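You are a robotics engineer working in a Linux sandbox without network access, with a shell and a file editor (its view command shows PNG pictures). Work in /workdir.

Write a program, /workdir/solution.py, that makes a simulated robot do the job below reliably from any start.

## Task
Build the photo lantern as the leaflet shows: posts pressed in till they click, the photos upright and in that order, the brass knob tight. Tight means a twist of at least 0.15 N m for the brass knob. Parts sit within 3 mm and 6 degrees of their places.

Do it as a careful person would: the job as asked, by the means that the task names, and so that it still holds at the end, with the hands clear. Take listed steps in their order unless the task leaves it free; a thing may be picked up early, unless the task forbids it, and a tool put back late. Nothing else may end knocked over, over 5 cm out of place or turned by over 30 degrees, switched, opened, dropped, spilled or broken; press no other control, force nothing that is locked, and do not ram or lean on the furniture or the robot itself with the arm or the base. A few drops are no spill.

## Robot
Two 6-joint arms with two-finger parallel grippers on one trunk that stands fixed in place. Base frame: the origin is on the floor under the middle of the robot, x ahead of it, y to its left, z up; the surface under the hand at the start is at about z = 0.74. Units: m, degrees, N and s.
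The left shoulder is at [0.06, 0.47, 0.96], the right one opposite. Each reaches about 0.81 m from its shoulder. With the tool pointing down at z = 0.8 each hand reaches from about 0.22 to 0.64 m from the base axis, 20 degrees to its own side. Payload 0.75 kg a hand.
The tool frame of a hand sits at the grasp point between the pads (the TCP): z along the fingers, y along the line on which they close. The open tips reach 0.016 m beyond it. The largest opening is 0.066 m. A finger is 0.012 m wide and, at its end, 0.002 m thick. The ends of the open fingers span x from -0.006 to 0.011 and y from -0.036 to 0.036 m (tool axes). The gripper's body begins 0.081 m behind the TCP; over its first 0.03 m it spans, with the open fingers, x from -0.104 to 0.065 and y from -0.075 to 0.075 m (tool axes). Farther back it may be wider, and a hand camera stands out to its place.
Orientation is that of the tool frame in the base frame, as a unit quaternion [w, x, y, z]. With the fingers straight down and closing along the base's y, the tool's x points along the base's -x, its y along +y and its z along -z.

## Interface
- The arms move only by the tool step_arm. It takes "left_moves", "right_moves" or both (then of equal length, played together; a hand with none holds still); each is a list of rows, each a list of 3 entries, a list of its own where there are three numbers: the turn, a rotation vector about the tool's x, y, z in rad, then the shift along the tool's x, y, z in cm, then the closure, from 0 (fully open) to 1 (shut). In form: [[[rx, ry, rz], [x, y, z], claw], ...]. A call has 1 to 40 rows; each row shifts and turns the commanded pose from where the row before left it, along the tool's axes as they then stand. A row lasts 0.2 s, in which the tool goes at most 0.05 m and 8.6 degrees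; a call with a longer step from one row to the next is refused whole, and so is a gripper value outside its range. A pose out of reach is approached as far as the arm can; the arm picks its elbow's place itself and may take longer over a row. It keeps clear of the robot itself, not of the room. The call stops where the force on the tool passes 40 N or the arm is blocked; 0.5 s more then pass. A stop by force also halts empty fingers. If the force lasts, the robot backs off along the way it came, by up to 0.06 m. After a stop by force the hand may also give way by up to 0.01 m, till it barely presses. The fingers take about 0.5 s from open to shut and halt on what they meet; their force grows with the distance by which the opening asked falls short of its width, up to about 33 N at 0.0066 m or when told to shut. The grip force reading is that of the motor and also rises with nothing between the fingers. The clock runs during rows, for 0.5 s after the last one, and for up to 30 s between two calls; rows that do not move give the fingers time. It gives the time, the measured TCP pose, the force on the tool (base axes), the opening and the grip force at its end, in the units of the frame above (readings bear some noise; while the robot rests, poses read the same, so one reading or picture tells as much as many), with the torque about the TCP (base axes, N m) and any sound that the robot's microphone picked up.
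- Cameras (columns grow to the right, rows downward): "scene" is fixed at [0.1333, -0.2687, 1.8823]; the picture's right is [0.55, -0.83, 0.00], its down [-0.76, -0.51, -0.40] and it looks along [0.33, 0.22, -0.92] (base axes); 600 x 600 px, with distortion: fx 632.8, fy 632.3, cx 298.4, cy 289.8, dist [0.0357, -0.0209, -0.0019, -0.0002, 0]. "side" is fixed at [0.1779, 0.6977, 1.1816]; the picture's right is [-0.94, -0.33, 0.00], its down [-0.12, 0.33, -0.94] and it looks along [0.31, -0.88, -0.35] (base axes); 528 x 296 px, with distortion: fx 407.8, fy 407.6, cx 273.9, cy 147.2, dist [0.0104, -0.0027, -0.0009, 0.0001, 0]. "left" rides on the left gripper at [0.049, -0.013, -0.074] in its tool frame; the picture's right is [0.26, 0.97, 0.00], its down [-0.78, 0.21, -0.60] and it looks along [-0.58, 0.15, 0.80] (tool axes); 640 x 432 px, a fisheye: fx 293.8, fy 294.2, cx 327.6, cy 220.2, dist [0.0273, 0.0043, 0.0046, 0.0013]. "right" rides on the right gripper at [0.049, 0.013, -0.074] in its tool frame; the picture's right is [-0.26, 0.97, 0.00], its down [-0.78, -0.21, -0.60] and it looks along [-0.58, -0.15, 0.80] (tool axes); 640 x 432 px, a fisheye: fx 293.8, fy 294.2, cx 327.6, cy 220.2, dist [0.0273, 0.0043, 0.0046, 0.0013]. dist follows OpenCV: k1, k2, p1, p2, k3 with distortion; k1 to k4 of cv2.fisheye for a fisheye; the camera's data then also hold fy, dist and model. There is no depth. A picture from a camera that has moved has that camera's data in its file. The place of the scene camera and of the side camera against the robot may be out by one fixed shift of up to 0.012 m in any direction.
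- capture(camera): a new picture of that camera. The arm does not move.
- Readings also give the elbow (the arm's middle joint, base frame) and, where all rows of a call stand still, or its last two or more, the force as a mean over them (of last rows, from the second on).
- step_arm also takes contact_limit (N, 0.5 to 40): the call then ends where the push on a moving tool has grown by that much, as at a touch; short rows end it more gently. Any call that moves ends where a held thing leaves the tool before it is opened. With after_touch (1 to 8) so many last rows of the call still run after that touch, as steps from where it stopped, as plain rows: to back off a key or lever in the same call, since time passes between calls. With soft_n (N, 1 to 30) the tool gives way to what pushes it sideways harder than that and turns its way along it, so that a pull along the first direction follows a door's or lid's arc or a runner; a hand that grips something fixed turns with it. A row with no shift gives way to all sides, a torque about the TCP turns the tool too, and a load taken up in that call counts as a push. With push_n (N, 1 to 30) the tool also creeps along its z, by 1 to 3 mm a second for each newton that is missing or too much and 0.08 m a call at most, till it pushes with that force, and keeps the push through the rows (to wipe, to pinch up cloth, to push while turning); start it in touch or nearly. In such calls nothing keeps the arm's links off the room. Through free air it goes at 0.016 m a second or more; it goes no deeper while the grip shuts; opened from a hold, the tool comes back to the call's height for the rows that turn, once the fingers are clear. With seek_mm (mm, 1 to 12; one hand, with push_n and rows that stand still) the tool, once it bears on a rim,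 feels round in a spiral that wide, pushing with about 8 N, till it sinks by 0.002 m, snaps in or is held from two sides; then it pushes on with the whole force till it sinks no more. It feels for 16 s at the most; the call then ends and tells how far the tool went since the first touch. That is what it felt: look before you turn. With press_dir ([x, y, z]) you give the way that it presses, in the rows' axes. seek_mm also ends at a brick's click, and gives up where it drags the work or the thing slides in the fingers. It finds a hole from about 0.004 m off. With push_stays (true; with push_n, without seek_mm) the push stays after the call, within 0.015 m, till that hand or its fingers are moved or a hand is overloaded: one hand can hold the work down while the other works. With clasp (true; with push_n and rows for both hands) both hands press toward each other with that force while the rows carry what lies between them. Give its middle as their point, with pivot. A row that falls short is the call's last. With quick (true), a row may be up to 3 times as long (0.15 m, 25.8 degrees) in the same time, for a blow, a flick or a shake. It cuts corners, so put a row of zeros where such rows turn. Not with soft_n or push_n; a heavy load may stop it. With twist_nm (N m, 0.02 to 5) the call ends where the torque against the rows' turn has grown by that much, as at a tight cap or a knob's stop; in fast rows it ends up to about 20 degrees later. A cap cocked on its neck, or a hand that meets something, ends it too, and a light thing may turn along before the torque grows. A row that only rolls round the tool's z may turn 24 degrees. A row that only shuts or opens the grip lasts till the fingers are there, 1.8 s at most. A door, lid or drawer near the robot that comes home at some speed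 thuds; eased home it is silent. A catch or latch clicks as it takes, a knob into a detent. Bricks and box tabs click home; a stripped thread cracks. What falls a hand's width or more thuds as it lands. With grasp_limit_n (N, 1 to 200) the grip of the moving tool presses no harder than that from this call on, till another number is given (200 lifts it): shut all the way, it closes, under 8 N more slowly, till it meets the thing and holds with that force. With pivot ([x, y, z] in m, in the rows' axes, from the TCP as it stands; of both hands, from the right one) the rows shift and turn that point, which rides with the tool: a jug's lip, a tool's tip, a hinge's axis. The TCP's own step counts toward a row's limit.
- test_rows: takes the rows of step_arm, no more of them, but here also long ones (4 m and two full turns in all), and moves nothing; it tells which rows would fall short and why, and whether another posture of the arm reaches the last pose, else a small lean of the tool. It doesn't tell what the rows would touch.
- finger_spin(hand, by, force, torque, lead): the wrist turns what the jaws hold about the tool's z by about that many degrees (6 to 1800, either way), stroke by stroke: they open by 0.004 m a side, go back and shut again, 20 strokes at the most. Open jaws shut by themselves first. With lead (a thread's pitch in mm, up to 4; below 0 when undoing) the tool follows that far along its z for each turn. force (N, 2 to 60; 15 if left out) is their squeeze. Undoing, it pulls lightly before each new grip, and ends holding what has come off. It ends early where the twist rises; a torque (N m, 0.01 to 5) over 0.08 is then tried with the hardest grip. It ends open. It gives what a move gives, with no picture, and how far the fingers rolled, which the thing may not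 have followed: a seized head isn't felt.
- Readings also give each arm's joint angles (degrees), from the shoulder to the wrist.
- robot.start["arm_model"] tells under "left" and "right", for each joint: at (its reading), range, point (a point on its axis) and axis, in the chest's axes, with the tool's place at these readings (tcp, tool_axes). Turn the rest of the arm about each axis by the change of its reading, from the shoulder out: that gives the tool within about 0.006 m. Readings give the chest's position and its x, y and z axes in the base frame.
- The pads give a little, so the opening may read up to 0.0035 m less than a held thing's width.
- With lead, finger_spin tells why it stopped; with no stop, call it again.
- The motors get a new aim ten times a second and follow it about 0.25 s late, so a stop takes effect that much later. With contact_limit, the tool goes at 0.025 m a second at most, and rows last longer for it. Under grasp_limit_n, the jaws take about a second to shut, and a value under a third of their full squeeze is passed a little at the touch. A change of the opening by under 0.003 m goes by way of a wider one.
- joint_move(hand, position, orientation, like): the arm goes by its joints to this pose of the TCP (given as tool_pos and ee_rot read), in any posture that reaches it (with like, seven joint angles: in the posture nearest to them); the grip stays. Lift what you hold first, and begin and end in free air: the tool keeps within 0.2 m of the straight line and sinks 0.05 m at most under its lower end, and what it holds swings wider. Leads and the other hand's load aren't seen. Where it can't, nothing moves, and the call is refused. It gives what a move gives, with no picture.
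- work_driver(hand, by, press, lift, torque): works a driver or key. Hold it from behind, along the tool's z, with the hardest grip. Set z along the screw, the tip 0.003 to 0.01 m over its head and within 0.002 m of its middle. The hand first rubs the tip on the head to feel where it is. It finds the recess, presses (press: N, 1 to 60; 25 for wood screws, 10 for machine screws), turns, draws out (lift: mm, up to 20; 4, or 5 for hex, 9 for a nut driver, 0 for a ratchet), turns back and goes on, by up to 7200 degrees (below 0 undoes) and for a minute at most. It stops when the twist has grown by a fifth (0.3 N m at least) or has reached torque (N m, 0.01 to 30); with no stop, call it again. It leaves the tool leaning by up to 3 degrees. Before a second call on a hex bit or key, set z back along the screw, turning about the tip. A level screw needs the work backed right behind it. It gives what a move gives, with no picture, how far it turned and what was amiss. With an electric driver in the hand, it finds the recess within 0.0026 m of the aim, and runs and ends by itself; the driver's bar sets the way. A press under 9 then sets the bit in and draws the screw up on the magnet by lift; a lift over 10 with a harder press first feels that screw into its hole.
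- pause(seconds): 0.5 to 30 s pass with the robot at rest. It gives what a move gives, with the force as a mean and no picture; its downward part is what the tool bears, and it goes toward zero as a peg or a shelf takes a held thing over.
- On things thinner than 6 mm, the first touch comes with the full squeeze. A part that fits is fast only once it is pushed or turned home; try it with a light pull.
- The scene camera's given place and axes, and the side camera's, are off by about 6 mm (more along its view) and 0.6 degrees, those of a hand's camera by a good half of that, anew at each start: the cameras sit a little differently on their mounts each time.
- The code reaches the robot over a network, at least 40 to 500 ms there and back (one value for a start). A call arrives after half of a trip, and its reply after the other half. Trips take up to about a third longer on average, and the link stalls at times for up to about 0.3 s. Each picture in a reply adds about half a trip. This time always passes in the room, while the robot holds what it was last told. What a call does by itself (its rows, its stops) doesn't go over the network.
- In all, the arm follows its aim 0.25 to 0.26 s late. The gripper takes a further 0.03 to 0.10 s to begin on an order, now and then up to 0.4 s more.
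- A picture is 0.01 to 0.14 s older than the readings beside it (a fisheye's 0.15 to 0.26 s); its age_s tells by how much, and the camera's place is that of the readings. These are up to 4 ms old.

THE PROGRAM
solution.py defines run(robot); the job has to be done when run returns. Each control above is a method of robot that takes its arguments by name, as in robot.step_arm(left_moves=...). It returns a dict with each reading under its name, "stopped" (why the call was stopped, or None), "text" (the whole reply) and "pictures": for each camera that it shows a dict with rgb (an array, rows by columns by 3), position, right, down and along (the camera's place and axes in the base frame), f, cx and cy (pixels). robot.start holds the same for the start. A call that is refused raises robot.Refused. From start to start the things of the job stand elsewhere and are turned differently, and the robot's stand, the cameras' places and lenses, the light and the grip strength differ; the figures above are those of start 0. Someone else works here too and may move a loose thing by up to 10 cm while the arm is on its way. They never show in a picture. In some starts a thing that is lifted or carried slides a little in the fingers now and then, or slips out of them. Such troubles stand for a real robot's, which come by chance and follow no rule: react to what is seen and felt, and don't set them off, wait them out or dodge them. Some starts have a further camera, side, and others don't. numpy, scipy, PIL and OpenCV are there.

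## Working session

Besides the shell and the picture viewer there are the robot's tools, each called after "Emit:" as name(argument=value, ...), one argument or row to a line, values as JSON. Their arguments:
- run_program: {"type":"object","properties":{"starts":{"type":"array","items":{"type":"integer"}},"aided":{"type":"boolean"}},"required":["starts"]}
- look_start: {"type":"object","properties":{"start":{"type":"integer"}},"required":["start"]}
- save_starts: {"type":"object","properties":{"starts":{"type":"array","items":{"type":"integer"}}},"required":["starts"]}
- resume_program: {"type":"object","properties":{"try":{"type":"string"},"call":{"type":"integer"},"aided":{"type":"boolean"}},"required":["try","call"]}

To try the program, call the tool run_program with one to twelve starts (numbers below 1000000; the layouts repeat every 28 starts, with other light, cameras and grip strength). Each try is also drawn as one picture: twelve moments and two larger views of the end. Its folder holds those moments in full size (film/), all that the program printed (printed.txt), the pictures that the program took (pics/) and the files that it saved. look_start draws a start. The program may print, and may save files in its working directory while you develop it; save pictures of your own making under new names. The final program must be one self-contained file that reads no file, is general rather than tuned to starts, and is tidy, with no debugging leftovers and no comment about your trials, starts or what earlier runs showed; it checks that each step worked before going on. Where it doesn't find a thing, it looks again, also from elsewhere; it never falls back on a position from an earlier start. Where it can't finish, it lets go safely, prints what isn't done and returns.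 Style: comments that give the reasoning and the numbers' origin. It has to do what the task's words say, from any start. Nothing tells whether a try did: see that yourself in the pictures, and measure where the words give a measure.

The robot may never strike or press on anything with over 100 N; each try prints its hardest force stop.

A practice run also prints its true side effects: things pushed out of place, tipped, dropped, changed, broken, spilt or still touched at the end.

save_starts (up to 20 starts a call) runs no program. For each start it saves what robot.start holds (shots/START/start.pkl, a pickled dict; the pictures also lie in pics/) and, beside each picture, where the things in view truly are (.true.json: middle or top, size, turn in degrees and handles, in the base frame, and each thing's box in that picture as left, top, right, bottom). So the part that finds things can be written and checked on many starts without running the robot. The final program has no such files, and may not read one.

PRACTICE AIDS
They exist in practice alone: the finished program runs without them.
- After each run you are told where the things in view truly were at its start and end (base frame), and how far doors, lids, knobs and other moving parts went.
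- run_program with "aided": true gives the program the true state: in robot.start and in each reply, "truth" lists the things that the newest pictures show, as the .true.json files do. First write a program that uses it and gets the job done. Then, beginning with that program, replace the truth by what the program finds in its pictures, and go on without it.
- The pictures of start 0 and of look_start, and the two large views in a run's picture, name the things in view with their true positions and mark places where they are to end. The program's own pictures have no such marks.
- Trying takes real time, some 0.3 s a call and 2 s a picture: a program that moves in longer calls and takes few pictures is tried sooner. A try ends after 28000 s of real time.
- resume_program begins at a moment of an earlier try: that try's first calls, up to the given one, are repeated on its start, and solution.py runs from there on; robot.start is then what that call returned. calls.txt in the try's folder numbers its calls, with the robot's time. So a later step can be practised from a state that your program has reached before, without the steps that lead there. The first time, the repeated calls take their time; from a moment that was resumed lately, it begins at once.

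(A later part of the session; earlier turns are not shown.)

```bash
cd /workdir; cat dev/brief.sh; cat tmp/exp.py; for n in 11 20 23 46; do echo == $n; grep -E "TRUTH|TROUBLE" runs/028_start$n/log.txt | cut -c1-200 | head -20; done
```

```text
grep -E "TRUTH|TROUBLE|MOVE|close [a-z]+ \[|Error|line " $1/log.txt | sed 's/array//g; s/np.float64//g; s/  */ /g; s/[][(),]//g; s/\. / /g; s/0\././g; s/TRUTH/T/; s/MOVE \([a-z]*\).* \([0-9]* [0-9]*\)$/MOVE \2/; s/ close [a-z]*[^{]*//; s/ False//; s/\.0: /0:/g; s/TROUBLE/!/; s/the //; s/  */ /g' | cut -c1-60 | uniq | tr '\n' ';' | cut -c1-${2:-1800}; echo


def _run(robot):
    self = Builder(robot)
    self.survey()
    seed = int(abs(robot.start['left_tool_pos'][1]) * 1e4)
    def tru(part):
        t = [t for t in robot.truth if part.name in t['name'].split()[-1]]
        t = min(t, key=lambda t: norm(np.array(t['centre']) - part.middle)) if t else None
        note('TRUTH', part.name, t and (t['centre'], t.get('tilt')), part.middle.round(3) * 1000, round(tilt_of(part.pose) / DEG), part.lost)
    def recover(part):
        for attempt in range(5):
            try:
                self.free_hands()
                if robot.t > 1150: return
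                if any(p.lost for p in self.parts): self.search()
                tru(part)
                if part.lost: return
                self.stand_up(part)
                tru(part)
                return True
            except Trouble as e:
                note('TROUBLE', robot.n, e); tru(part)
    if seed % 2:
        part = self.cowl
        try:
            part.pose = part.pose @ pose(2 * part.waist * Z, tipped(0, 180)); part.drops = (.02,); keep = part.tipping_holds
            costs = self.table(part, lambda a, h: 0)
            part.pose = part.pose @ pose(2 * part.waist * Z, tipped(0, 180))
            part.upright_holds, keep = [Hold((2, 0, 5.5), 53, 0), Hold((-2, 0, 5), -40, 0)], part.upright_holds
            t = self.takes(part); arm = self.arms[t.min(1).argmin()]
            c, at = cheapest([((t + self.ends(part, at)).min(), at) for yaw in range(0, 360, 45) for at in self.handy_places(part, arm, tipped(yaw, 110), (.33, .5))])
            note('SETUP', c)
            try: self.relay(part, at)
            finally: part.upright_holds = keep; part.drops = 0., .012
        except Trouble as e:
            note('TROUBLE in set-up', e)
        recover(part); part.lost = False
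    part = self.knob
    for cycle in range(40):
        if robot.t > 1000: break
        limit = (200, 6, 6)[(cycle + seed // 2) % 3]
        try:
            costs = self.takes(part) - np.array([tilt_of(h.tool) * 3 for h in part.holds])
            arm, grasp = self.choose(part, costs)
            self.reach_for(part, arm, grasp, opening(part)); arm.play([], rest=1, grasp_limit_n=limit)
            arm.set_width(0); arm.play([], rest=6); self.close_on(part, arm)
            arm.load, arm.grip, part.cov, part.source = part, inverse(arm.tool) @ part.pose, spread(1, 1.5), part.pose
            note('TAKE knob', limit, round(180 - tilt_of(grasp) / DEG), CALLS[-1][3][arm.side + '_grasp_force'])
            self.lift(arm)
            home = arm.tool
            for k in range(2):
                for d in ((.0, 0, .03), (-.03, 0, .05), (0, 0, 0)):
                    arm.glide(shifted(home, np.array(d)), .015)
                self.look(arm)
            places = [(self.best_end(arm, part, inverse(arm.grip), at, LIFT)[0], at) for at in self.handy_places(part, arm, np.eye(3), (.38, .45))]
            self.put_down(arm, cheapest(places)[1])
            arm.play([], rest=1, grasp_limit_n=200)
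        except Trouble as e:
            note('TROUBLE', robot.n, e)
            for a in self.arms: a.play([], rest=1, grasp_limit_n=200)
            if not recover(part): break
== 11
TROUBLE in set-up the cowl isn't where it was
TRUTH cowl ([0.396, -0.028, 0.755], 0) [389. -36. 755.] 0 False
TRUTH cowl ([0.396, -0.028, 0.755], 0) [389. -36. 755.] 0 False
TROUBLE 186 stopped in row 12 (right hand): the held thing left the tool; the commanded pose is now the measured one
TRUTH knob ([0.465, -0.369, 0.75], 0) [ 458. -376.  751.] 0 False
TRUTH knob ([0.465, -0.369, 0.75], 0) [ 458. -376.  751.] 0 False
TROUBLE 294 stopped in row 12 (right hand): the held thing left the tool; the commanded pose is now the measured one
TRUTH knob ([0.465, -0.368, 0.75], 0) [ 458. -376.  751.] 0 False
TRUTH knob ([0.465, -0.368, 0.75], 0) [ 458. -376.  751.] 0 False
== 20
TROUBLE in set-up the cowl isn't where it was
TRUTH cowl ([0.401, -0.511, 0.746], 180) [ 395. -518.  746.] 0 False
TRUTH cowl ([0.401, -0.511, 0.746], 180) [ 395. -518.  746.] 0 False
TROUBLE 143 stopped in row 6 (right hand): the held thing left the tool; the commanded pose is now the measured one
TRUTH knob ([0.411, -0.385, 0.759], 0) [ 405. -391.  759.] 0 False
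TRUTH knob ([0.411, -0.385, 0.759], 0) [ 405. -391.  759.] 0 False
TROUBLE 364 stopped in row 1 (right hand): the held thing left the tool; the commanded pose is now the measured one
TRUTH knob ([0.368, -0.342, 0.759], 180) [ 362. -346.  758.] 180 False
TRUTH knob ([0.621, -0.513, 0.75], 0) [ 616. -517.  750.] 0 False
TROUBLE 492 stopped in row 5 (right hand): the held thing left the tool; the commanded pose is now the measured one
TRUTH knob ([0.549, -0.468, 0.75], 180) [ 543. -474.  749.] 180 False
TROUBLE 512 the knob isn't where it was
TRUTH knob ([0.549, -0.468, 0.75], 180) [ 544. -467.  749.] 180 True
TRUTH knob ([0.549, -0.468, 0.75], 180) [ 543. -474.  749.] 180 False
TRUTH knob ([0.598, -0.514, 0.75], 0) [ 593. -518.  750.] 0 False
== 23
TROUBLE in set-up the cowl isn't where it was
TRUTH cowl ([0.294, -0.26, 0.755], 180) [ 294. -267.  755.] 0 False
TRUTH cowl ([0.294, -0.26, 0.755], 180) [ 294. -267.  755.] 0 False
TROUBLE 46 the knob isn't where it was
TRUTH knob ([0.729, -0.215, 0.75], 0) [ 729. -220.  750.] 0 False
TRUTH knob ([0.729, -0.215, 0.75], 0) [ 729. -220.  750.] 0 False
TROUBLE 109 stopped in row 1 (right hand): the held thing left the tool; the commanded pose is now the measured one
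TRUTH knob ([0.447, -0.079, 0.759], 0) [446. -84. 759.] 0 False
TRUTH knob ([0.447, -0.079, 0.759], 0) [446. -84. 759.] 0 False
TROUBLE 453 stopped in row 1 (right hand): the held thing left the tool; the commanded pose is now the measured one
TRUTH knob ([0.445, -0.161, 0.759], 0) [ 445. -166.  759.] 0 False
TRUTH knob ([0.445, -0.161, 0.759], 0) [ 445. -166.  759.] 0 False
== 46
TROUBLE in set-up the cowl isn't where it was
TRUTH cowl ([0.41, -0.49, 0.746], 180) [ 415. -502.  746.] 0 False
TRUTH cowl ([0.41, -0.49, 0.746], 180) [ 415. -502.  746.] 0 False
TROUBLE 586 stopped in row 11 (right hand): the held thing left the tool; the commanded pose is now the measured one
TRUTH knob ([0.545, -0.458, 0.75], 0) [ 550. -470.  751.] 0 False
TRUTH knob ([0.545, -0.458, 0.75], 0) [ 550. -470.  751.] 0 False
```

```bash
cd /workdir; cat src/00_header.py src/35_kit.py src/45_finder.py src/60_bench.py
```

```text
"""Builds the photo lantern: base, four posts, votive, four photos, deck, roof, cowl and brass knob.

The parts fit within about a millimetre, while the arms are soft and err by several. So nothing rests
on the readings alone. Every thing has a model of its edges, and each picture is fitted with all of them:
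the project board and its grid give the frame, and the same fit tells where the parts lie, how a held
part sits in the fingers, and how far the arm truly is from its readings.

The base is first slid to where both hands reach over it. Then each part is taken, looked at in the
fingers, set over its place by sight, felt in by force, and checked: a post by its click, the knob by its
twist, the others by sight. After any trouble the hands are freed, whatever has been moved or has slipped
is looked for again, and the step begins anew.
"""


DOWN = np.diag([-1.0, 1, -1])  # the tool's axes with the fingers straight down
TIP = np.array([4, 0, 16]) * MM  # between the fingers' ends, which are what touches a part
LYING = spread((0.3, 0.3, 0.03), (0.03, 0.03, 0.2))  # what a part that lies flat may have stirred between two looks
STANDING = spread((0.2, 0.2, 0.05), 0.15)            # the same for one that stands loose in a hole or slot
SEEN = 0.33  # the share of a thing's edges that a picture meets: 0.5 to 0.8 where it is, under 0.3 where it isn't
ENOUGH = 36  # marks on edges; fewer than these may meet edges or miss them by chance
SIDES = [upright(0, 0, 0, i * 90 * DEG) @ pose((CORNER * MM, 0, BASE_TOP * MM)) for i in range(4)]

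# Each part's tones less the board's (see tones), and how much they vary, from pictures under many lights.
WOOD = (-0.05, 0.4, 0.015), (0.35, 0.1, 0.025)  # the table and the floor
WALNUT = (-0.6, 0.5, -0.07), (0.35, 0.13, 0.04)
TONES = {"base": WALNUT, "deck": WALNUT, "post": ((-0.95, 0.52, -0.06), (0.4, 0.13, 0.04)),
         "roof": ((-0.7, 0.03, -0.055), (0.3, 0.08, 0.025)), "votive": ((0.35, 0.18, 0.0), (0.3, 0.11, 0.04)),
         "cowl": ((0.2, 0.85, 0.19), (0.3, 0.4, 0.11)), "knob": ((-0.05, 0.83, 0.18), (0.4, 0.3, 0.07)),
         "green photo": ((-0.36, 0.28, 0.3), (0.3, 0.25, 0.17)), "blue photo": ((-0.3, -0.35, -0.06), (0.3, 0.3, 0.04)),
         "orange photo": ((-0.35, 0.85, -0.01), (0.3, 0.35, 0.05)), "white photo": ((0.1, 0.12, -0.02), (0.3, 0.08, 0.025))}


class Hold:
    """A way to hold a part: the fingertips at a point (mm), the hand leaning back from it by pitch (degrees)."""

    def __init__(self, point, pitch, cost, heading=0):
        axes = turn(heading * DEG * Z) @ turn(-pitch * DEG * Y) @ DOWN
        self.tool, self.cost = pose(np.array(point) * MM, axes) @ pose(-TIP), cost


def low_hold(lowest, pitch, x=0.0, y=0.0):
    """A hold in which the lower corner of the 10 mm wide fingertip is at this height."""
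    return Hold((x, y, lowest + 5 * abs(np.sin(pitch * DEG))), pitch, pitch / 60)


class Part(Thing):
    def __init__(self, name, shape, width, ways, holds, level=0, entry=0, clear=0):
        """width: between the fingers. ways: in how many ways round it looks the same. level: its seat's height.

        It first meets the lantern at entry over its seat, and can come in from the side at clear. All in mm.
        """
        super().__init__(name, shape, np.eye(4), spread(1, 1))
        self.width, self.entry, self.clear = width * MM, entry * MM, clear * MM
        self.upright_holds = self.fitting_holds = holds
        self.tipping_holds = []  # to stand it up again
        self.turns = np.array([upright(0, 0, 0, i * 2 * np.pi / ways) for i in range(ways)])
        self.seat = pose(level * MM * Z)  # its pose against the base when built in
        self.tone, self.stir, self.faint = TONES[name], LYING, SEEN
        self.approach = 50 * MM  # the hand comes and goes this far along its fingers
        self.drops = (0.0,)      # heights over its seat at which it may be let go
        self.tilts = (0,)        # at which it can come to rest (degrees)
        self.waist = 0.0         # the middle of its widest piece
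        self.lost = True         # not seen yet, or no longer seen where it was
        self.fallen = False      # it has slipped out of a hand or isn't seen upright, so it may lie in any way
        self.trusted = False     # it has been missed though it was there, so a mere glance doesn't count against it
        self.source = None       # where it last stood

    @property
    def toppled(self):
        return tilt_of(self.pose) > 45 * DEG

    @property
    def holds(self):
        return self.toppled and self.tipping_holds or self.upright_holds

    def may_topple(self, tilts, waist):
        """A hand that works at the board can lean by 55 degrees one way and by 44 the other: enough to tip a part over."""
        self.tilts, self.waist = tilts, waist * MM
        self.tipping_holds = [Hold((2 * np.sign(p), 0, waist), p, 0) for p in (50, -38, 142, 137, -130, 90, 115, -65)]

    def lies(self):
        """Its axes for all the ways in which it may lie loose."""
        standing = np.arange(0, 360 / len(self.turns), 7.5) if len(self.turns) <= 4 else [0]
        return [tipped(yaw, tilt) for tilt in (self.tilts if self.fallen else [0])
                for yaw in (range(0, 360, 15) if tilt % 180 else standing)]


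def tipped(yaw, tilt):
    return turn(yaw * DEG * Z) @ turn(tilt * DEG * Y)


class Kit:
    def __init__(self):
        self.board = Thing("board", board_shape(), np.eye(4))
        self.leaflet = Thing("leaflet", leaflet_shape(), np.eye(4))
        leans = 0, 10, 20, 30, 40, 48, 55  # flatter still, and the hand's camera would touch the board
        # Every hold is as deep as there is room for, so that a part that slides a little stays in the hand.
        # The base is wider than the hand opens: one finger goes into its recess, the other outside.
        self.base = Part("base", base_shape(), 39, 4,
                         [low_hold(RECESS_FLOOR + 0.5, p, 2, y) for p in leans[1:] for y in (-40.5, 40.5)])
        # A hand that leans by about 30 degrees sees the foot of the post that it holds.
        holds, shape = [Hold((0, 0, 72), p, ((p - 27) / 15) ** 2) for p in range(20, 55, 5)], post_shape()
        self.posts = [Part("post", shape, 20, 4, holds, BASE_TOP, TENON, TENON + 15) for _ in RACK_PLACES]
        holds = [low_hold(31, 5.5, 0.3), low_hold(34, 72)] + [low_hold(22, p) for p in (0, 15, 30, 45, 52, 60)]
        self.votive = Part("votive", votive_shape(), 40, 24, holds, RECESS_FLOOR, BASE_TOP - RECESS_FLOOR, PEG_TOP + 16)
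        self.votive.fitting_holds = holds[:1]  # only so do the fingers pass between the posts
        # A far photo needs a flat hand near its corner. That hand would meet the posts, so it lets go early.
        holds = [Hold((0, y, z), p, (p / 50) ** 2 + (z - 60) / 16, 90)
                 for p, y, z in ((10, 6, 60), (17, 10, 62), (24, 14, 67), (31, 12, 74), (38, 6, 82), (45, 6, 88))]
        holds += [Hold((0, -aside, 88), p, (p / 50) ** 2 + aside / 12 + 3.5, 90) for aside in (12, 24) for p in (45, 55, 65)]
        shape = photo_shape()
        self.photos = [Part(colour + " photo", shape, 4, 2, holds, BASE_TOP, POST_TOP, PEG_TOP + 12)
                       for colour in ("green", "blue", "orange", "white")]  # in the leaflet's order
        level = BASE_TOP + POST_TOP
        holds = [low_hold(16, p) for p in leans]
        self.deck = Part("deck", deck_shape(), 20, 4, holds, level, PEG_TOP - POST_TOP, 25)
        level, stud = level + DECK_TOP, STUD_TOP - DECK_TOP  # how far the stud still stands out
        holds = [low_hold(23.2, p) for p in leans]
        self.roof = Part("roof", roof_shape(), 38, 4, holds, level, BLOCK_TOP - DECK_TOP, stud + 14)
        level, stud = level + ROOF_TOP, stud - ROOF_TOP
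        self.cowl = Part("cowl", cowl_shape(), 50.5, 24, [low_hold(1.8, p) for p in leans], level, stud, stud + 14)
        level, stud = level + COWL_TOP, stud - COWL_TOP
        self.knob = Part("knob", knob_shape(), 25, 24, [low_hold(2.5, p) for p in leans], level, stud, stud + 14)
        self.knob.fitting_holds = self.knob.upright_holds[:1]  # only an upright hand can roll it round
        self.knob.approach = 33 * MM  # up there, every millimetre of reach counts

        for part in self.posts + self.photos:
            part.stir = STANDING
        for photo in self.photos:
            photo.drops = 0.0, 20 * MM  # the grooves guide it
        for post in self.posts:
            post.may_topple((0, 90), 62)
        self.votive.may_topple((0, 90), 24)
        self.cowl.may_topple((0, 90, 180), 4)
        self.knob.may_topple((0, 94, 143, 180), 9.2)
        self.cowl.drops = self.knob.drops = 0.0, 12 * MM
        self.cowl.faint = self.knob.faint = 0.24  # polished brass has soft edges
        self.parts = [self.base, *self.posts, self.votive, *self.photos, self.deck, self.roof, self.cowl, self.knob]
        self.strewn = [self.deck, self.roof, self.cowl, self.knob, self.votive]  # these have no stand or rack

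    def give_seats(self, corners, first_side):
        """The photos follow each other anticlockwise, seen from above."""
        for post, corner in zip(self.posts, corners):
            post.seat = pose(corner)
        for i, photo in enumerate(self.photos):
            photo.seat = SIDES[(first_side + i) % 4]


# ---------------------------------------------------------------------------
# Finding things anywhere in a picture: colour proposes places, edges decide
# ---------------------------------------------------------------------------

ASTRAY = 0.36  # m; what lies farther than this from the board isn't taken for a part of the kit


def tones(rgb):
    """Lightness, red against blue and green against both. Being logarithms, a colour cast only shifts them."""
    return np.log(rgb + 8) @ np.array([[1 / 3, 1, -0.5], [1 / 3, 0, 1], [1 / 3, -1, -0.5]], np.float32)


def table_grid(step, z):
    """Points over all the table that the arms can reach, rows along x."""
    x, y = np.meshgrid(np.arange(0.1, 0.9, step), np.arange(-0.8, 0.8, step), indexing="ij")
    return np.stack([x, y, np.full_like(x, z)], -1)


def find_board(view, board, riders, blinds):
    """The board is a bluish oblong on warm wood. What stands on it tells which way round it lies."""
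    step = 5 * MM
    grid = table_grid(step, BOARD_Z)
    pixels = view.project(grid)
    light, warmth, _ = np.moveaxis(tones(view.sample(view.image, pixels)), -1, 0)
    seen = view.inside(pixels) & (light > np.percentile(light, 75) - 0.9)  # the robot and the floor are darker
    cool, warm = np.percentile(warmth[seen], (5, 70))
    bluish = (np.clip((cool + warm - 2 * warmth) / (warm - cool + 1e-6), -1, 1) * seen).astype(np.float32)
    reach = np.arange(-85, 86) * step
    offsets = np.stack(np.meshgrid(reach, reach, 0, indexing="ij"), -1)[:, :, 0]
    guesses = []
    for yaw in np.arange(-90, 90, 3) * DEG:
        beyond = (abs(offsets @ turn(yaw * Z))[..., :2] - np.array(BOARD_HALF) * MM).max(-1)
        kernel = (beyond < 0) * np.where(beyond > -0.03, 1, 0.3) - ((beyond > 0) & (beyond < 0.03))
        score = cv2.filter2D(bluish, -1, kernel.astype(np.float32), borderType=cv2.BORDER_CONSTANT)
        guesses.append((score.max(), yaw, *grid.reshape(-1, 3)[score.argmax()]))
    _, yaw, *place = max(guesses)
    tries = []
    for way in (0, np.pi):
        board.pose = upright(*place, yaw + way)
        fit = view.find_thing([board, *riders], spread((8, 8, 12), (0.5, 0.5, 1.5)), blinds)
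        tries.append((fit.share(), board.pose))
    share, found = best_first(tries)[0]
    # The board lies level on the table: whatever else was seen is the camera's error.
    board.pose = upright(*found[:2, 3], BOARD_Z, yaw_of(found))
    view.anchor = board.pose @ inverse(found) @ view.anchor
    return share


def tones_against_board(view, board, others):
    """The picture's tones less the board's, which takes out the light's and the camera's colour."""
    points = carry(board.pose, np.random.default_rng(0).uniform(-1, 1, (1500, 3)) * (*BOARD_HALF, 0) * MM)
    points = points[view.inside(view.project(points))]
    points = points[~view.hidden(points, others)]
    picture = tones(view.image)
    if len(points) < 10:  # then the table fills the picture
        return picture - np.median(picture[picture[..., 0] > np.median(picture[..., 0])], 0) + (0.3, *WOOD[0][1:])
    return picture - np.median(view.sample(picture, view.project(points)[None])[0], 0)


def find_leaflet(view, leaflet, board, others):
    """It stands about 0.3 m behind the board's middle line, anywhere along it."""
    tries = []
    for along in np.arange(-0.3, 0.31, 0.06):
        leaflet.pose = board.pose @ pose((0.3, along, TABLE_Z - BOARD_Z))
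        fit = view.find_thing([leaflet], spread((12, 15, 1), (0.2, 0.2, 3)), others, 2)
        tries.append((fit.share(), leaflet.pose))
    share, leaflet.pose = best_first(tries)[0]
    return share


def beyond_board(board, points):
    """The level vectors from the nearest point of the board to these points."""
    own = carry(inverse(board.pose), points) * (1, 1, 0)
    half = np.array([*BOARD_HALF, 0]) * MM
    return (own - np.clip(own, -half, half)) @ board.pose[:3, :3].T


def laid(shape, at, board):
    """That pose let down on the board or on the table, or tilted across the board's edge."""
    skin = carry(at, shape.skin)
    low = skin[:, 2].min()
    middle = np.r_[carry(at, sum(shape.box) / 2)[:2], low]
    out, slope, level = beyond_board(board, middle), 0.0, BOARD_Z
    if norm(out):
        foot = (skin[skin[:, 2] < low + MM] - middle) @ out / norm(out) + norm(out)
        slope = (BOARD_Z - TABLE_Z) / foot.max() if foot.min() < 0 and foot.max() > 20 * MM else 0
        level = BOARD_Z - slope * norm(out) if slope else TABLE_Z
    tilt = turn(np.cross(Z, out) / (norm(out) + 1e-9) * np.arctan(slope))
    return pose((*middle[:2], level), tilt) @ shifted(at, -middle)


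def likeness(colours, tone):
    return np.exp(-0.5 * (((colours - tone[0]) / tone[1]) ** 2).mean(-1))


def find_part(view, part, board, others, likely=()):
    """Looks for the part at likely poses, and all over the table. Returns scores and stand-ins, the best first."""
    colours = tones_against_board(view, board, others)
    alike = likeness(colours, part.tone)
    alike *= np.minimum(alike / (likeness(colours, WOOD) + 1e-9), 1) ** 3
    alike = np.where(view.covered([board, *others]), np.minimum(alike, 0.3), alike)

    def colour_score(points):
        pixels = view.project(points)
        flat = pixels.reshape(-1, 2).astype(int).clip(0, np.array(alike.shape[::-1]) - 1)
        return (alike[flat[:, 1], flat[:, 0]].reshape(pixels.shape[:-1]) * view.inside(pixels)).mean(-1)

    # Cells of 10 mm are sifted by colour, and those that pass are searched for edges in steps of 2.5 mm.
    cells = table_grid(10 * MM, BOARD_Z).reshape(-1, 3)
    out = norm(beyond_board(board, cells))
    cells[out > 0, 2] = TABLE_Z
    cells = cells[(out < ASTRAY) & view.inside(view.project(cells))]
< truncated lines 261-388 >
...= camera_pose(robot.start["pictures"]["scene"])
        for arm in self.arms:
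            arm.find_camera(robot.start["pictures"][arm.side])

    def other(self, arm):
        return self.left if arm is self.right else self.right

    def resting(self):
        return [part for part in self.parts if part not in (self.left.load, self.right.load)]

    def placed(self):
        """The things whose places are known."""
        return [self.board, *(part for part in self.resting() if not (part.carrier or part).lost)]

    def group(self, part):
        return [part, *(other for other in self.parts if other.carrier is part)]

    # -- Seeing

    def look(self, arm, wanted=None, again=True):
        """Takes a picture with this hand, and brings the hand's pose and the parts' up to date.

        A part that should show but doesn't is marked as lost. For the wanted one, that is trouble.
        """
        view, cov = arm.snap()
        other, things = self.other(arm), self.placed()
        blinds = other.body(3 * MM) + [part for part in self.parts if part not in (*things, arm.load)]
        if arm.load:
            self.check_grip(view, arm, things)
            view.riders.append(arm.load.at(arm.grip, 2 * MM))
        if arm.unsure() > 2.5 * MM:
            view.find_self(things, cov, blinds)
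        priors = {part: (part.pose, part.cov + part.stir) for part in things[1:] if not part.carrier}
        fit = view.fit(things, {view: (arm.tool, cov), **priors}, blinds, (8, 4, 3))
        note_fit(fit)
        if max(fit.share(), fit.share(self.board) - 0.05) < SEEN and fit.count() > ENOUGH:
            for part, (at, _) in priors.items():
                part.pose = at
            arm.forget()
            if again:
                return self.look(arm, wanted, False)
            raise Trouble(f"the {arm.side} hand's picture doesn't show what it should")
        arm.learn(view.anchor, fit.cov[view])
        for part, (at, _) in priors.items():
            group, found, missing = self.group(part), fit, False
            if fit.count(*group) > ENOUGH and (part is wanted or fit.share(*group) < 0.4):
                others = [thing for thing in things if thing not in group] + blinds
                found = view.track(group, part.stir, loosely(part.pose), others)
                missing = found.share() < part.faint
                note_fit(found, part)
            if missing:
                part.pose, part.lost = at, part is wanted or not (part.trusted or arm.load or other.load)
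            elif fit.count(*group) > 8:
                part.cov = found.cov[part]
        if other.load:
            self.check_grip(view, other, things + other.body(1.2 * MM))
        if wanted and wanted.lost:
            raise Trouble(f"the {wanted.name} isn't where it was")
        if wanted and wanted.fallen and (seen := way_up(view, wanted, wanted.pose)) is not wanted.pose:
            wanted.pose = seen
            raise Trouble(f"the {wanted.name} lies the other way up")
        return view

    @staticmethod
    def check_grip(view, arm, things):
        """Finds the held part in the fingers. It can slide along their pads, and swing between them."""
        load, axes = arm.load, arm.tool[:3, :3]
        swing = np.r_[np.cross(axes[:, 1], load.pose[:3, 3] - carry(arm.tool, TIP)), axes[:, 1]]
        slips = np.c_[both(axes)[:, [0, 2]] * 3 * MM, swing * 4 * DEG]
        found = view.track([load], spread(0.3, 0.15), slips @ slips.T + spread(0.5, 0.5), things)
        note_fit(found, load)
        if found.share() > load.faint:
            load.cov, arm.grip = found.cov[load], inverse(arm.tool) @ load.pose
        load.pose = arm.tool @ arm.grip

    def close_up(self, thing, arms, nearest=0.2, axis=None, slant=0):
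        """A look at the thing from where one of these hands sees it largest, if there is such a place.

        With an axis, the line of sight is to make about that angle (degrees) with it.
        """
        def awkward(arm, tool):
            sight = carry(tool, arm.mount[:3, 3]) - thing.middle
            return 0 if axis is None else ((np.arccos(abs(sight @ axis) / norm(sight)) / DEG - slant) / 10) ** 2

        places = []
        for arm, heading, pitch, far in itertools.product(arms, range(0, 360, 20), (-25, 0, 20, 40, 60), (1, 1.3, 1.7)):
            # The camera sees best past the fingers about 22 degrees off their line.
            in_sight = arm.mount[:3, 3] + turn(-22 * DEG * Y) @ Z * nearest * far
            tool = pose(thing.middle - 10 * MM * Z, tipped(heading, -pitch) @ DOWN) @ pose(-in_sight)
            if (strain := arm.strain(tool)) < MARGINAL:
                places.append((strain + 2 + awkward(arm, tool), arm, tool))
        best = np.inf, None, None
        for cost, arm, tool in [(awkward(arm, arm.tool), arm, arm.tool) for arm in arms] + best_first(places)[::-1]:
            if cost < best[0]:
                blinds = [other for other in self.placed() if other is not thing] + self.other(arm).body()
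                pixels = arm.imagined_view(tool).marks([thing], blinds, 2).pixels
                area = cv2.contourArea(cv2.convexHull(pixels.astype(np.float32))) if len(pixels) else 0
                cost += (2800 * thing.radius) ** 2 / (area + 1)  # about 3 for a full view from close by
                if cost < best[0] and self.room(arm, tool, OPEN, enough=2 * ROOM, q=arm.solve(tool)[0]) > 1.6 * ROOM:
                    best = cost, arm, tool
        cost, arm, tool = best
        note("   close up", round(cost, 1), arm and (arm.side, (tool[:3, 3] / MM).round(), round(awkward(arm, tool), 1)))
        if cost < 4 * MARGINAL:
            if tool is not arm.tool:
                self.travel(arm, tool, OPEN)
            return self.look(arm, thing if thing in self.placed() else None)

    def scene_view(self):
        for arm in self.arms:
            self.park(arm)
        return View(self.robot.capture(camera="scene")["pictures"]["scene"], self.scene)

    def views(self, scene):
        """One view of the table after another: the scene camera's, then the hands' from several places."""
        yield scene or self.scene_view()
        for place, arm in itertools.product(LOOKOUTS, self.arms):
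            if not arm.load:
                if place not in LOOKOUTS[:2]:
                    self.park(self.other(arm))
                self.park(arm, place)
                with contextlib.suppress(Trouble):
                    yield self.look(arm)

    def find(self, view, part, likely):
        others = [self.leaflet, *self.placed()[1:]]
        if len(self.group(part)) > 1:
            return find_lantern(view, self.group(part), [self.board, *others])
        return find_part(view, part, self.board, others, [likely, self.landing(part)] if part.fallen else [likely])

    def examine(self, part, thing):
        """Sees how a fallen part lies near that stand-in: from above, then aslant. Returns a score and a stand-in."""
        views, finds, score = [], [], 0.0
        for slant in (0, 40):
            if view := self.close_up(thing, self.arms, 0.16, thing.pose[:3, 2] if slant else Z, slant):
                views.append(view)
                finds = best_first(finds + self.find(view, part, thing.pose))
                finds = best_first([(agreement(views, thing, self.placed()), thing) for _, thing in finds[:40]])
                score, thing = finds[0]
                note("   close", part.name, (thing.middle / MM).round(), {round(tilt_of(t.pose) / DEG, -1) % 180: round(float(s), 2) for s, t in finds[::-1] if s > .8 * score})
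                thing.pose = way_up(view, part, thing.pose)
                if score < DOUBTFUL:
                    break
        return score, thing

    def sightings(self, view, part, may_have_fallen):
        """Scores and stand-ins for the part in this view. For a fallen part, a hand goes to see each."""
        finds, visited = self.find(view, part, part.pose), []
        part.fallen |= may_have_fallen and finds[0][0] < part.faint + SURE
        if not part.fallen or part is self.base:
            yield finds[0]
            return
        for score, thing in finds:
            if score > DOUBTFUL and len(visited) < 3 and all(norm(thing.middle - at) > 40 * MM for at in visited):
                visited.append(thing.middle)
                with contextlib.suppress(Trouble):
                    yield self.examine(part, thing)

    def search(self, scene=None, least=1):
        """Looks for all lost parts, in as many views as it takes. Returns the views."""
        found = {part: (0.0, None) for part in (self.base, *self.posts, *self.photos, *self.strewn) if part.lost}

        def accept(part, needed):
            score, thing = found[part]
            if part.lost and score > needed:
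                part.trusted = norm(thing.middle - part.middle) < 5 * MM
                part.pose, part.lost = thing.pose, False
                part.cov = loosely(part.pose) / 4 + part.stir
            return not part.lost

        views = []
        for view in self.views(scene):
            views.append(view)
            for part in [part for part in found if part.lost]:
                for find in self.sightings(view, part, len(views) >= least):
                    note("   found", part.name, round(find[0], 2), (find[1].middle / MM).round(), round(tilt_of(find[1].pose) / DEG))
                    found[part] = best_first([found[part], find])[0]
                    if accept(part, part.faint + SURE):
                        break
            if not any(part.lost for part in found) and len(views) >= least:
                break
        for part in found:  # such a find is tested from close by before the hand closes
            accept(part, DOUBTFUL)
        return views

    def landing(self, part):
        """Where the part comes to rest if it is let go over its seat. The knob stays on top of the thread."""
        return shifted(self.base.pose @ part.seat, part.entry * Z * (part is self.knob))

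    def survey(self):
        """Finds the board, which sets the frame for everything else, and then the parts."""
        stands = [pose(np.array(place) * MM) for place in RACK_PLACES]
        stands += [pose(np.array(place) * MM, turn(-3 * DEG * Y)) for place in STAND_PLACES]  # photos lean a little
        standing = self.posts + self.photos
        for part, at in zip(standing, stands):
            part.carrier, part.own, part.lost = self.board, at, False
        view = self.scene_view()
        blinds = self.left.body(10 * MM) + self.right.body(10 * MM)
        if find_board(view, self.board, standing, blinds) < 0.25:
            self.board.pose = np.eye(4)
            raise Trouble("the project board isn't in sight")
        self.scene = view.anchor
        find_leaflet(view, self.leaflet, self.board, standing + blinds)
        for part in standing:
            part.carrier, part.own = None, part.pose
            part.cov = spread((0.4, 0.4, 0.2), 1) if part in self.posts else spread((0.5, 1, 0.2), (0.2, 1, 0.5))
        # Two views from each hand, with the wrist rolled between them, also show how the arms err.
        name_photos(self.search(view, least=5), self.photos, self.board, self.parts)

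    # -- Moving

    def room(self, arm, tool, width, without=(), enough=ROOM, q=None):
        """The least distance from the hand at this pose, or from what it holds, to anything else.

        With the joint angles q, the forearm, the other arm and the board's top count too.
        """
        movers = arm.hand(tool, width) + ([arm.load.at(tool @ arm.grip)] if arm.load not in (None, *without) else [])
        obstacles = [thing for thing in (self.board, self.leaflet, self.trunk, *self.resting()) if thing not in without]
        least = enough
        if q is not None:
            other = self.other(arm)
            movers.append(arm.links(q)[1])
            obstacles += other.body() + ([other.load] if other.load else [])
            least = min(least, *(carry(m.pose, m.shape.skin)[:, 2].min() - BOARD_Z for m in movers))
        for mover, obstacle in itertools.product(movers, obstacles):
            least = mover.distance(obstacle, least) if least > 0 else least
        return least

    def height(self, thing):
        """Of the thing's lowest point over the board or the table."""
        skin = carry(thing.pose, thing.shape.skin)
        return (skin[:, 2] - np.where(norm(beyond_board(self.board, skin)) < 3 * MM, BOARD_Z, TABLE_Z)).min()

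    def travel(self, arm, tool, width=None):
        """Takes the hand to a pose, as high over the table as it must."""
        wide = arm.width if width is None else max(arm.width, width)
        ends = [arm.tool, tool]
        rooms = [self.room(arm, end, wide, q=arm.solve(end)[0]) for end in ends]
        best = -np.inf, None
        for rise, back in ((None, 0), (0, 0), (0.04, 0), (0.08, 0), (0.04, 0.08), (0.13, 0), (0.08, 0.16),
                           (0.13, 0.08), (0.2, 0.05), (0.27, 0.1)):
            stations = [arm.q]
            for end in ends if rise is not None else ():
                inward = (arm.shoulder - end[:3, 3]) * (1, 1, 0)
                lift = max(ends[0][2, 3], ends[1][2, 3]) + rise - end[2, 3]
                over = shifted(end, lift * Z + back * inward / norm(inward))
                stations.append(np.clip(arm.solve(over)[0], LOWEST, HIGHEST))
            path = self.through(arm, stations + [arm.solve(tool)[0]])
            spare = 0.0
            for q in path:
                at = arm.tool_at(q)
                wanted = min(ROOM, *(r - 2 * MM + 0.15 * norm(at[:3, 3] - end[:3, 3]) for r, end in zip(rooms, ends)))
                spare = min(spare, self.room(arm, at, wide, enough=max(wanted, MM), q=q) - wanted)
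                if spare < best[0]:
                    break
            if spare > best[0]:
                best = spare, path
            if spare >= 0:
                break
        note("   travel", arm.side, rise, back, round(best[0], 4), len(best[1]), np.round(rooms, 3))
        if best[0] < -ROOM / 2:
            raise Trouble("no free way")
        if width is not None:
            arm.claw = 1 - width / OPEN
        arm.play(best[1], rest=1, pace=48 * MM)

    @staticmethod
    def through(arm, stations):
        """Rows' joint angles through the stations: 30 mm or 7 degrees a row."""
        fine = np.concatenate([np.linspace(a, b, 8) for a, b in zip(stations, stations[1:])])
        tools = [arm.chain(q)[2] for q in fine]
        steps = np.array([gap(a, b) for a, b in zip(tools[1:], tools)])
        way = np.cumsum(np.r_[0, np.maximum(norm(steps[:, :3]) / 0.03, norm(steps[:, 3:]) / (7 * DEG))])
        return np.array([np.interp(eased(way[-1]) * way[-1], way, joint) for joint in fine.T]).T

    def park(self, arm, place=PARK):
        aside = upright(*place * np.tile((1, np.sign(arm.shoulder[1])), 2)) @ pose(axes=DOWN)
        if norm(gap(aside, arm.tool)) > 0.15:
            self.travel(arm, aside)
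```

```bash
cd /workdir; sed -n 100,218p src/45_finder.py; sed -n 1,30p src/60_bench.py; grep -n -A14 "def cowl_shape" src/30_parts.py
```

```text
    colours = tones_against_board(view, board, others)
    alike = likeness(colours, part.tone)
    alike *= np.minimum(alike / (likeness(colours, WOOD) + 1e-9), 1) ** 3
    alike = np.where(view.covered([board, *others]), np.minimum(alike, 0.3), alike)

    def colour_score(points):
        pixels = view.project(points)
        flat = pixels.reshape(-1, 2).astype(int).clip(0, np.array(alike.shape[::-1]) - 1)
        return (alike[flat[:, 1], flat[:, 0]].reshape(pixels.shape[:-1]) * view.inside(pixels)).mean(-1)

    # Cells of 10 mm are sifted by colour, and those that pass are searched for edges in steps of 2.5 mm.
    cells = table_grid(10 * MM, BOARD_Z).reshape(-1, 3)
    out = norm(beyond_board(board, cells))
    cells[out > 0, 2] = TABLE_Z
    cells = cells[(out < ASTRAY) & view.inside(view.project(cells))]
    fine = np.array(list(itertools.product((-3.75, -1.25, 1.25, 3.75), repeat=2))) @ (X, Y) * MM
    guesses = []
    for axes in part.lies():
        rise = -(part.shape.skin @ axes[2]).min() * Z
        colour = colour_score(cells[:, None] + rise + part.shape.core @ axes.T)
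        passed = np.flatnonzero(colour > max(0.2, 0.6 * colour.max(initial=0)))
        tiles = np.floor(cells[passed, :2] / 0.06) @ (1, 1000)
        for tile in np.unique(tiles):
            chosen = passed[tiles == tile]
            middle = cells[chosen].mean(0) + rise
            marks = view.marks([part.at(pose(middle, axes))], spacing=2).thinned(60)
            places = (cells[chosen, None] + rise + fine).reshape(-1, 3)
            pixels = view.project(marks.points + (places - middle)[:, None])
            score = view.edge_score(marks, pixels, 2) * np.repeat(colour[chosen], len(fine)) ** 0.5
            guesses.append((score.max(), pose(places[score.argmax()], axes)))
    guesses = [at for _, at in best_first(guesses)]
    guesses = [at for tilt in part.tilts for at in [at for at in guesses if round(tilt_of(at) / DEG) == tilt][:10]]
    finds = []

    def consider(at, fit, odds):
        stand_in = part.at(at)
        stand_in.cov, stand_in.odds = fit.cov[probe], odds * colour_score(carry(at, part.shape.core)) ** 0.5
        if number < len(likely) or not any(stand_in.overlaps(other) for other in (board, *others)):
            finds.append((fit.share() * stand_in.odds, stand_in))

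    for number, at in enumerate([*likely, *guesses]):
        probe = part.at(at)
        for _ in range(2):
            if number >= len(likely):
                probe.pose = laid(part.shape, pose(probe.pose[:3, 3], at[:3, :3]), board)
            fit = view.fit([probe], {probe: (probe.pose, loosely(probe.pose))}, [board, *others], (6, 3))
        consider(probe.pose, fit, 1)
        if part.fallen:  # it is less likely to lean on something
            fit = view.find_thing([probe], spread(4, 10), [board, *others], 3)
            consider(probe.pose, fit, 0.75)
    return best_first(finds)


def best_first(finds):
    return sorted(finds, key=lambda find: -find[0])


def agreement(views, thing, others):
    """Fits a stand-in from find_part to several views, whose cameras err by a millimetre. Returns its score."""
    shares = []
    for view in 2 * views:
        fit = view.fit([thing], {thing: (thing.pose, thing.cov + spread((1, 1, 0.3), 0.3))}, others, (6, 3))
        thing.cov = fit.cov[thing]
        shares.append(fit.share())
    return np.mean(shares[len(views):]) * thing.odds


def way_up(view, part, at):
    """That pose, or the same upside down. Cowl and knob have one outline either way: only the hole tells."""
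    def darkness(at):
        eye = carry(inverse(at), view.camera[:3, 3]) - part.waist * Z
        end = part.shape.box[int(eye[2] > 0)][2]
        rings = np.array([ring(radius * MM, end) for radius in (1, 2, 2.6, 5, 6)])  # three in the hole, two round it
        if abs(eye[2]) < 0.5 * norm(eye) or view.hidden(carry(at, rings[-1]), []).any():
            return 0.0
        if not any(abs(part.shape.edges[part.shape.edges[:, 7] == HOLE, 2] - end) < MM):
            return 0.3  # between a smooth face, which gives 0.1 at most, and a hole, which gives 0.5 to 2
        asides = np.array([(0, 0, 0), *ring(1.2, 0, sides=6), *ring(2.4, 0, sides=12)]) * MM
        greys = [view.sample(view.image, view.project(carry(at, rings + aside))).mean(-1) + 1 for aside in asides]
        return max(np.log(np.percentile(grey[3:], 10) / np.percentile(grey[:3], 30)) for grey in greys)

    flipped = at @ pose(2 * part.waist * Z, tipped(0, 180))
    note("   darkness", [(round(tilt_of(w) / DEG), round(float(darkness(w)), 2)) for w in (at, flipped)]) if 180 in part.tilts else None
    return flipped if 180 in part.tilts and darkness(flipped) > darkness(at) + 0.15 else at


def loosely(at):
    """The covariance of a pose that is only roughly known. What lies level stays level."""
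    level = abs(at[2, :3]).max() > np.cos(1.5 * DEG)
    return spread((4, 4, 0.1), (0.1, 0.1, 5)) if level else spread((4, 4, 1), (2, 2, 5))


def find_lantern(view, things, others):
    """Looks for the base, with what is built on it, round its last place. Returns what find_part does."""
    base, tries = things[0], []
    last = base.pose
    for yaw in np.arange(-45, 45, 15) * DEG:
        base.pose = upright(*last[:2, 3], BOARD_Z, yaw_of(last) + yaw)
        fit = view.find_thing(things, spread((40, 40, 0.1), (0.1, 0.1, 4)), others, 3)
        tries.append((fit.share(), base.at(base.pose)))
    base.pose = last
    return best_first(tries)


def name_photos(views, photos, board, others):
    """The frames differ only in colour: swaps their poses, so that each photo stands where its colour is."""
    votes = np.zeros((len(photos),) * 2)
    for view in views:
        colours = tones_against_board(view, board, others)
        for i, frame in enumerate(photos):
            points = carry(frame.pose, frame.shape.core)
            points = points[view.inside(view.project(points))]
            points = points[~view.hidden(points, [other for other in others if other is not frame])]
            if len(points):
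                seen = view.sample(colours, view.project(points)[None])
                votes[:, i] += [likeness(seen, photo.tone).sum() for photo in photos]
    order = max(itertools.permutations(range(len(photos))), key=lambda order: np.trace(votes[:, order]))
    for photo, at in zip(photos, [photos[i].pose for i in order]):
        photo.pose = at


# ---------------------------------------------------------------------------
# The bench: where everything is, and free ways between things
# ---------------------------------------------------------------------------

ROOM = 25 * MM      # kept free round a travelling hand; the soft arm strays about half as far
LIFT = 28 * MM      # twice the depth of the rack and the stands
SURE = 0.07         # a find scores this much more than it takes to keep a part in sight
DOUBTFUL = 0.18     # a score that chance seldom reaches
PARK = 0.32, 0.70, 1.03, 0  # beside the shoulder, out of the scene camera's sight of the board
# Places from which a hand overlooks the table, and its heading. y counts toward the arm's own side.
LOOKOUTS = (0.30, 0.40, 1.03, 0), (0.42, 0.33, 1.03, -90 * DEG), (0.28, 0.12, 1.05, 0), (0.46, 0.30, 1.05, 0)


class Bench(Kit):
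    def __init__(self, robot):
        super().__init__()
        self.robot = robot
        # A picture with nothing of use in it can make the arithmetic fail. That step is tried again like any other.
        self.troubles = Trouble, robot.Refused, ArithmeticError, LookupError, ValueError, cv2.error
        self.arms = self.right, self.left = Arm(robot, "right"), Arm(robot, "left")
        self.trunk = Thing("trunk", trunk_shape(), pose((self.left.shoulder + self.right.shoulder) / 2))
        self.scene = camera_pose(robot.start["pictures"]["scene"])
        for arm in self.arms:
            arm.find_camera(robot.start["pictures"][arm.side])

    def other(self, arm):
        return self.left if arm is self.right else self.right

121:def cowl_shape():
122-    shape = Shape()
123-    shape.cone(25.9, 0, 25.9, 7.9)
124-    shape.cone(25.9, 7.9, 3.3, COWL_TOP)
125-    shape.circle(25.9, 0)
126-    shape.circle(25.9, 7.9)
127-    shape.circle(3.3, COWL_TOP, kind=HOLE)
128-    shape.circle(3.3, 0, kind=HOLE)
129-    return shape
130-
131-
132-def knob_shape():
133-    shape = Shape()
134-    shape.lathe((9.6, 0), (12.9, 2.9), (12.6, 15.4), (8, 19.3), (3, 20.9))
135-    shape.circle(3.4, 0, kind=HOLE)
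```

```bash
cd /workdir; for n in 20 23 46; do echo == $n; awk '/TROUBLE in set-up/{f=1} f{print} /TRUTH cowl/{c++; if(c==2) exit}' runs/028_start$n/log.txt | cut -c1-220 | head -24; done
```

```text
== 20
TROUBLE in set-up the cowl isn't where it was
   travel right None 0 0.0 18 [0.03 0.03]
   found cowl 0.57 [ 395. -518.  746.] 0
TRUTH cowl ([0.401, -0.511, 0.746], 180) [ 395. -518.  746.] 0 False
TRUTH cowl ([0.401, -0.511, 0.746], 180) [ 395. -518.  746.] 0 False
== 23
TROUBLE in set-up the cowl isn't where it was
   travel right None 0 0.0 21 [0.03 0.03]
   found cowl 0.7 [ 294. -267.  755.] 0
TRUTH cowl ([0.294, -0.26, 0.755], 180) [ 294. -267.  755.] 0 False
TRUTH cowl ([0.294, -0.26, 0.755], 180) [ 294. -267.  755.] 0 False
== 46
TROUBLE in set-up the cowl isn't where it was
   travel right None 0 0.0 13 [0.03 0.03]
   found cowl 0.59 [ 415. -502.  746.] 0
TRUTH cowl ([0.41, -0.49, 0.746], 180) [ 415. -502.  746.] 0 False
TRUTH cowl ([0.41, -0.49, 0.746], 180) [ 415. -502.  746.] 0 False
```

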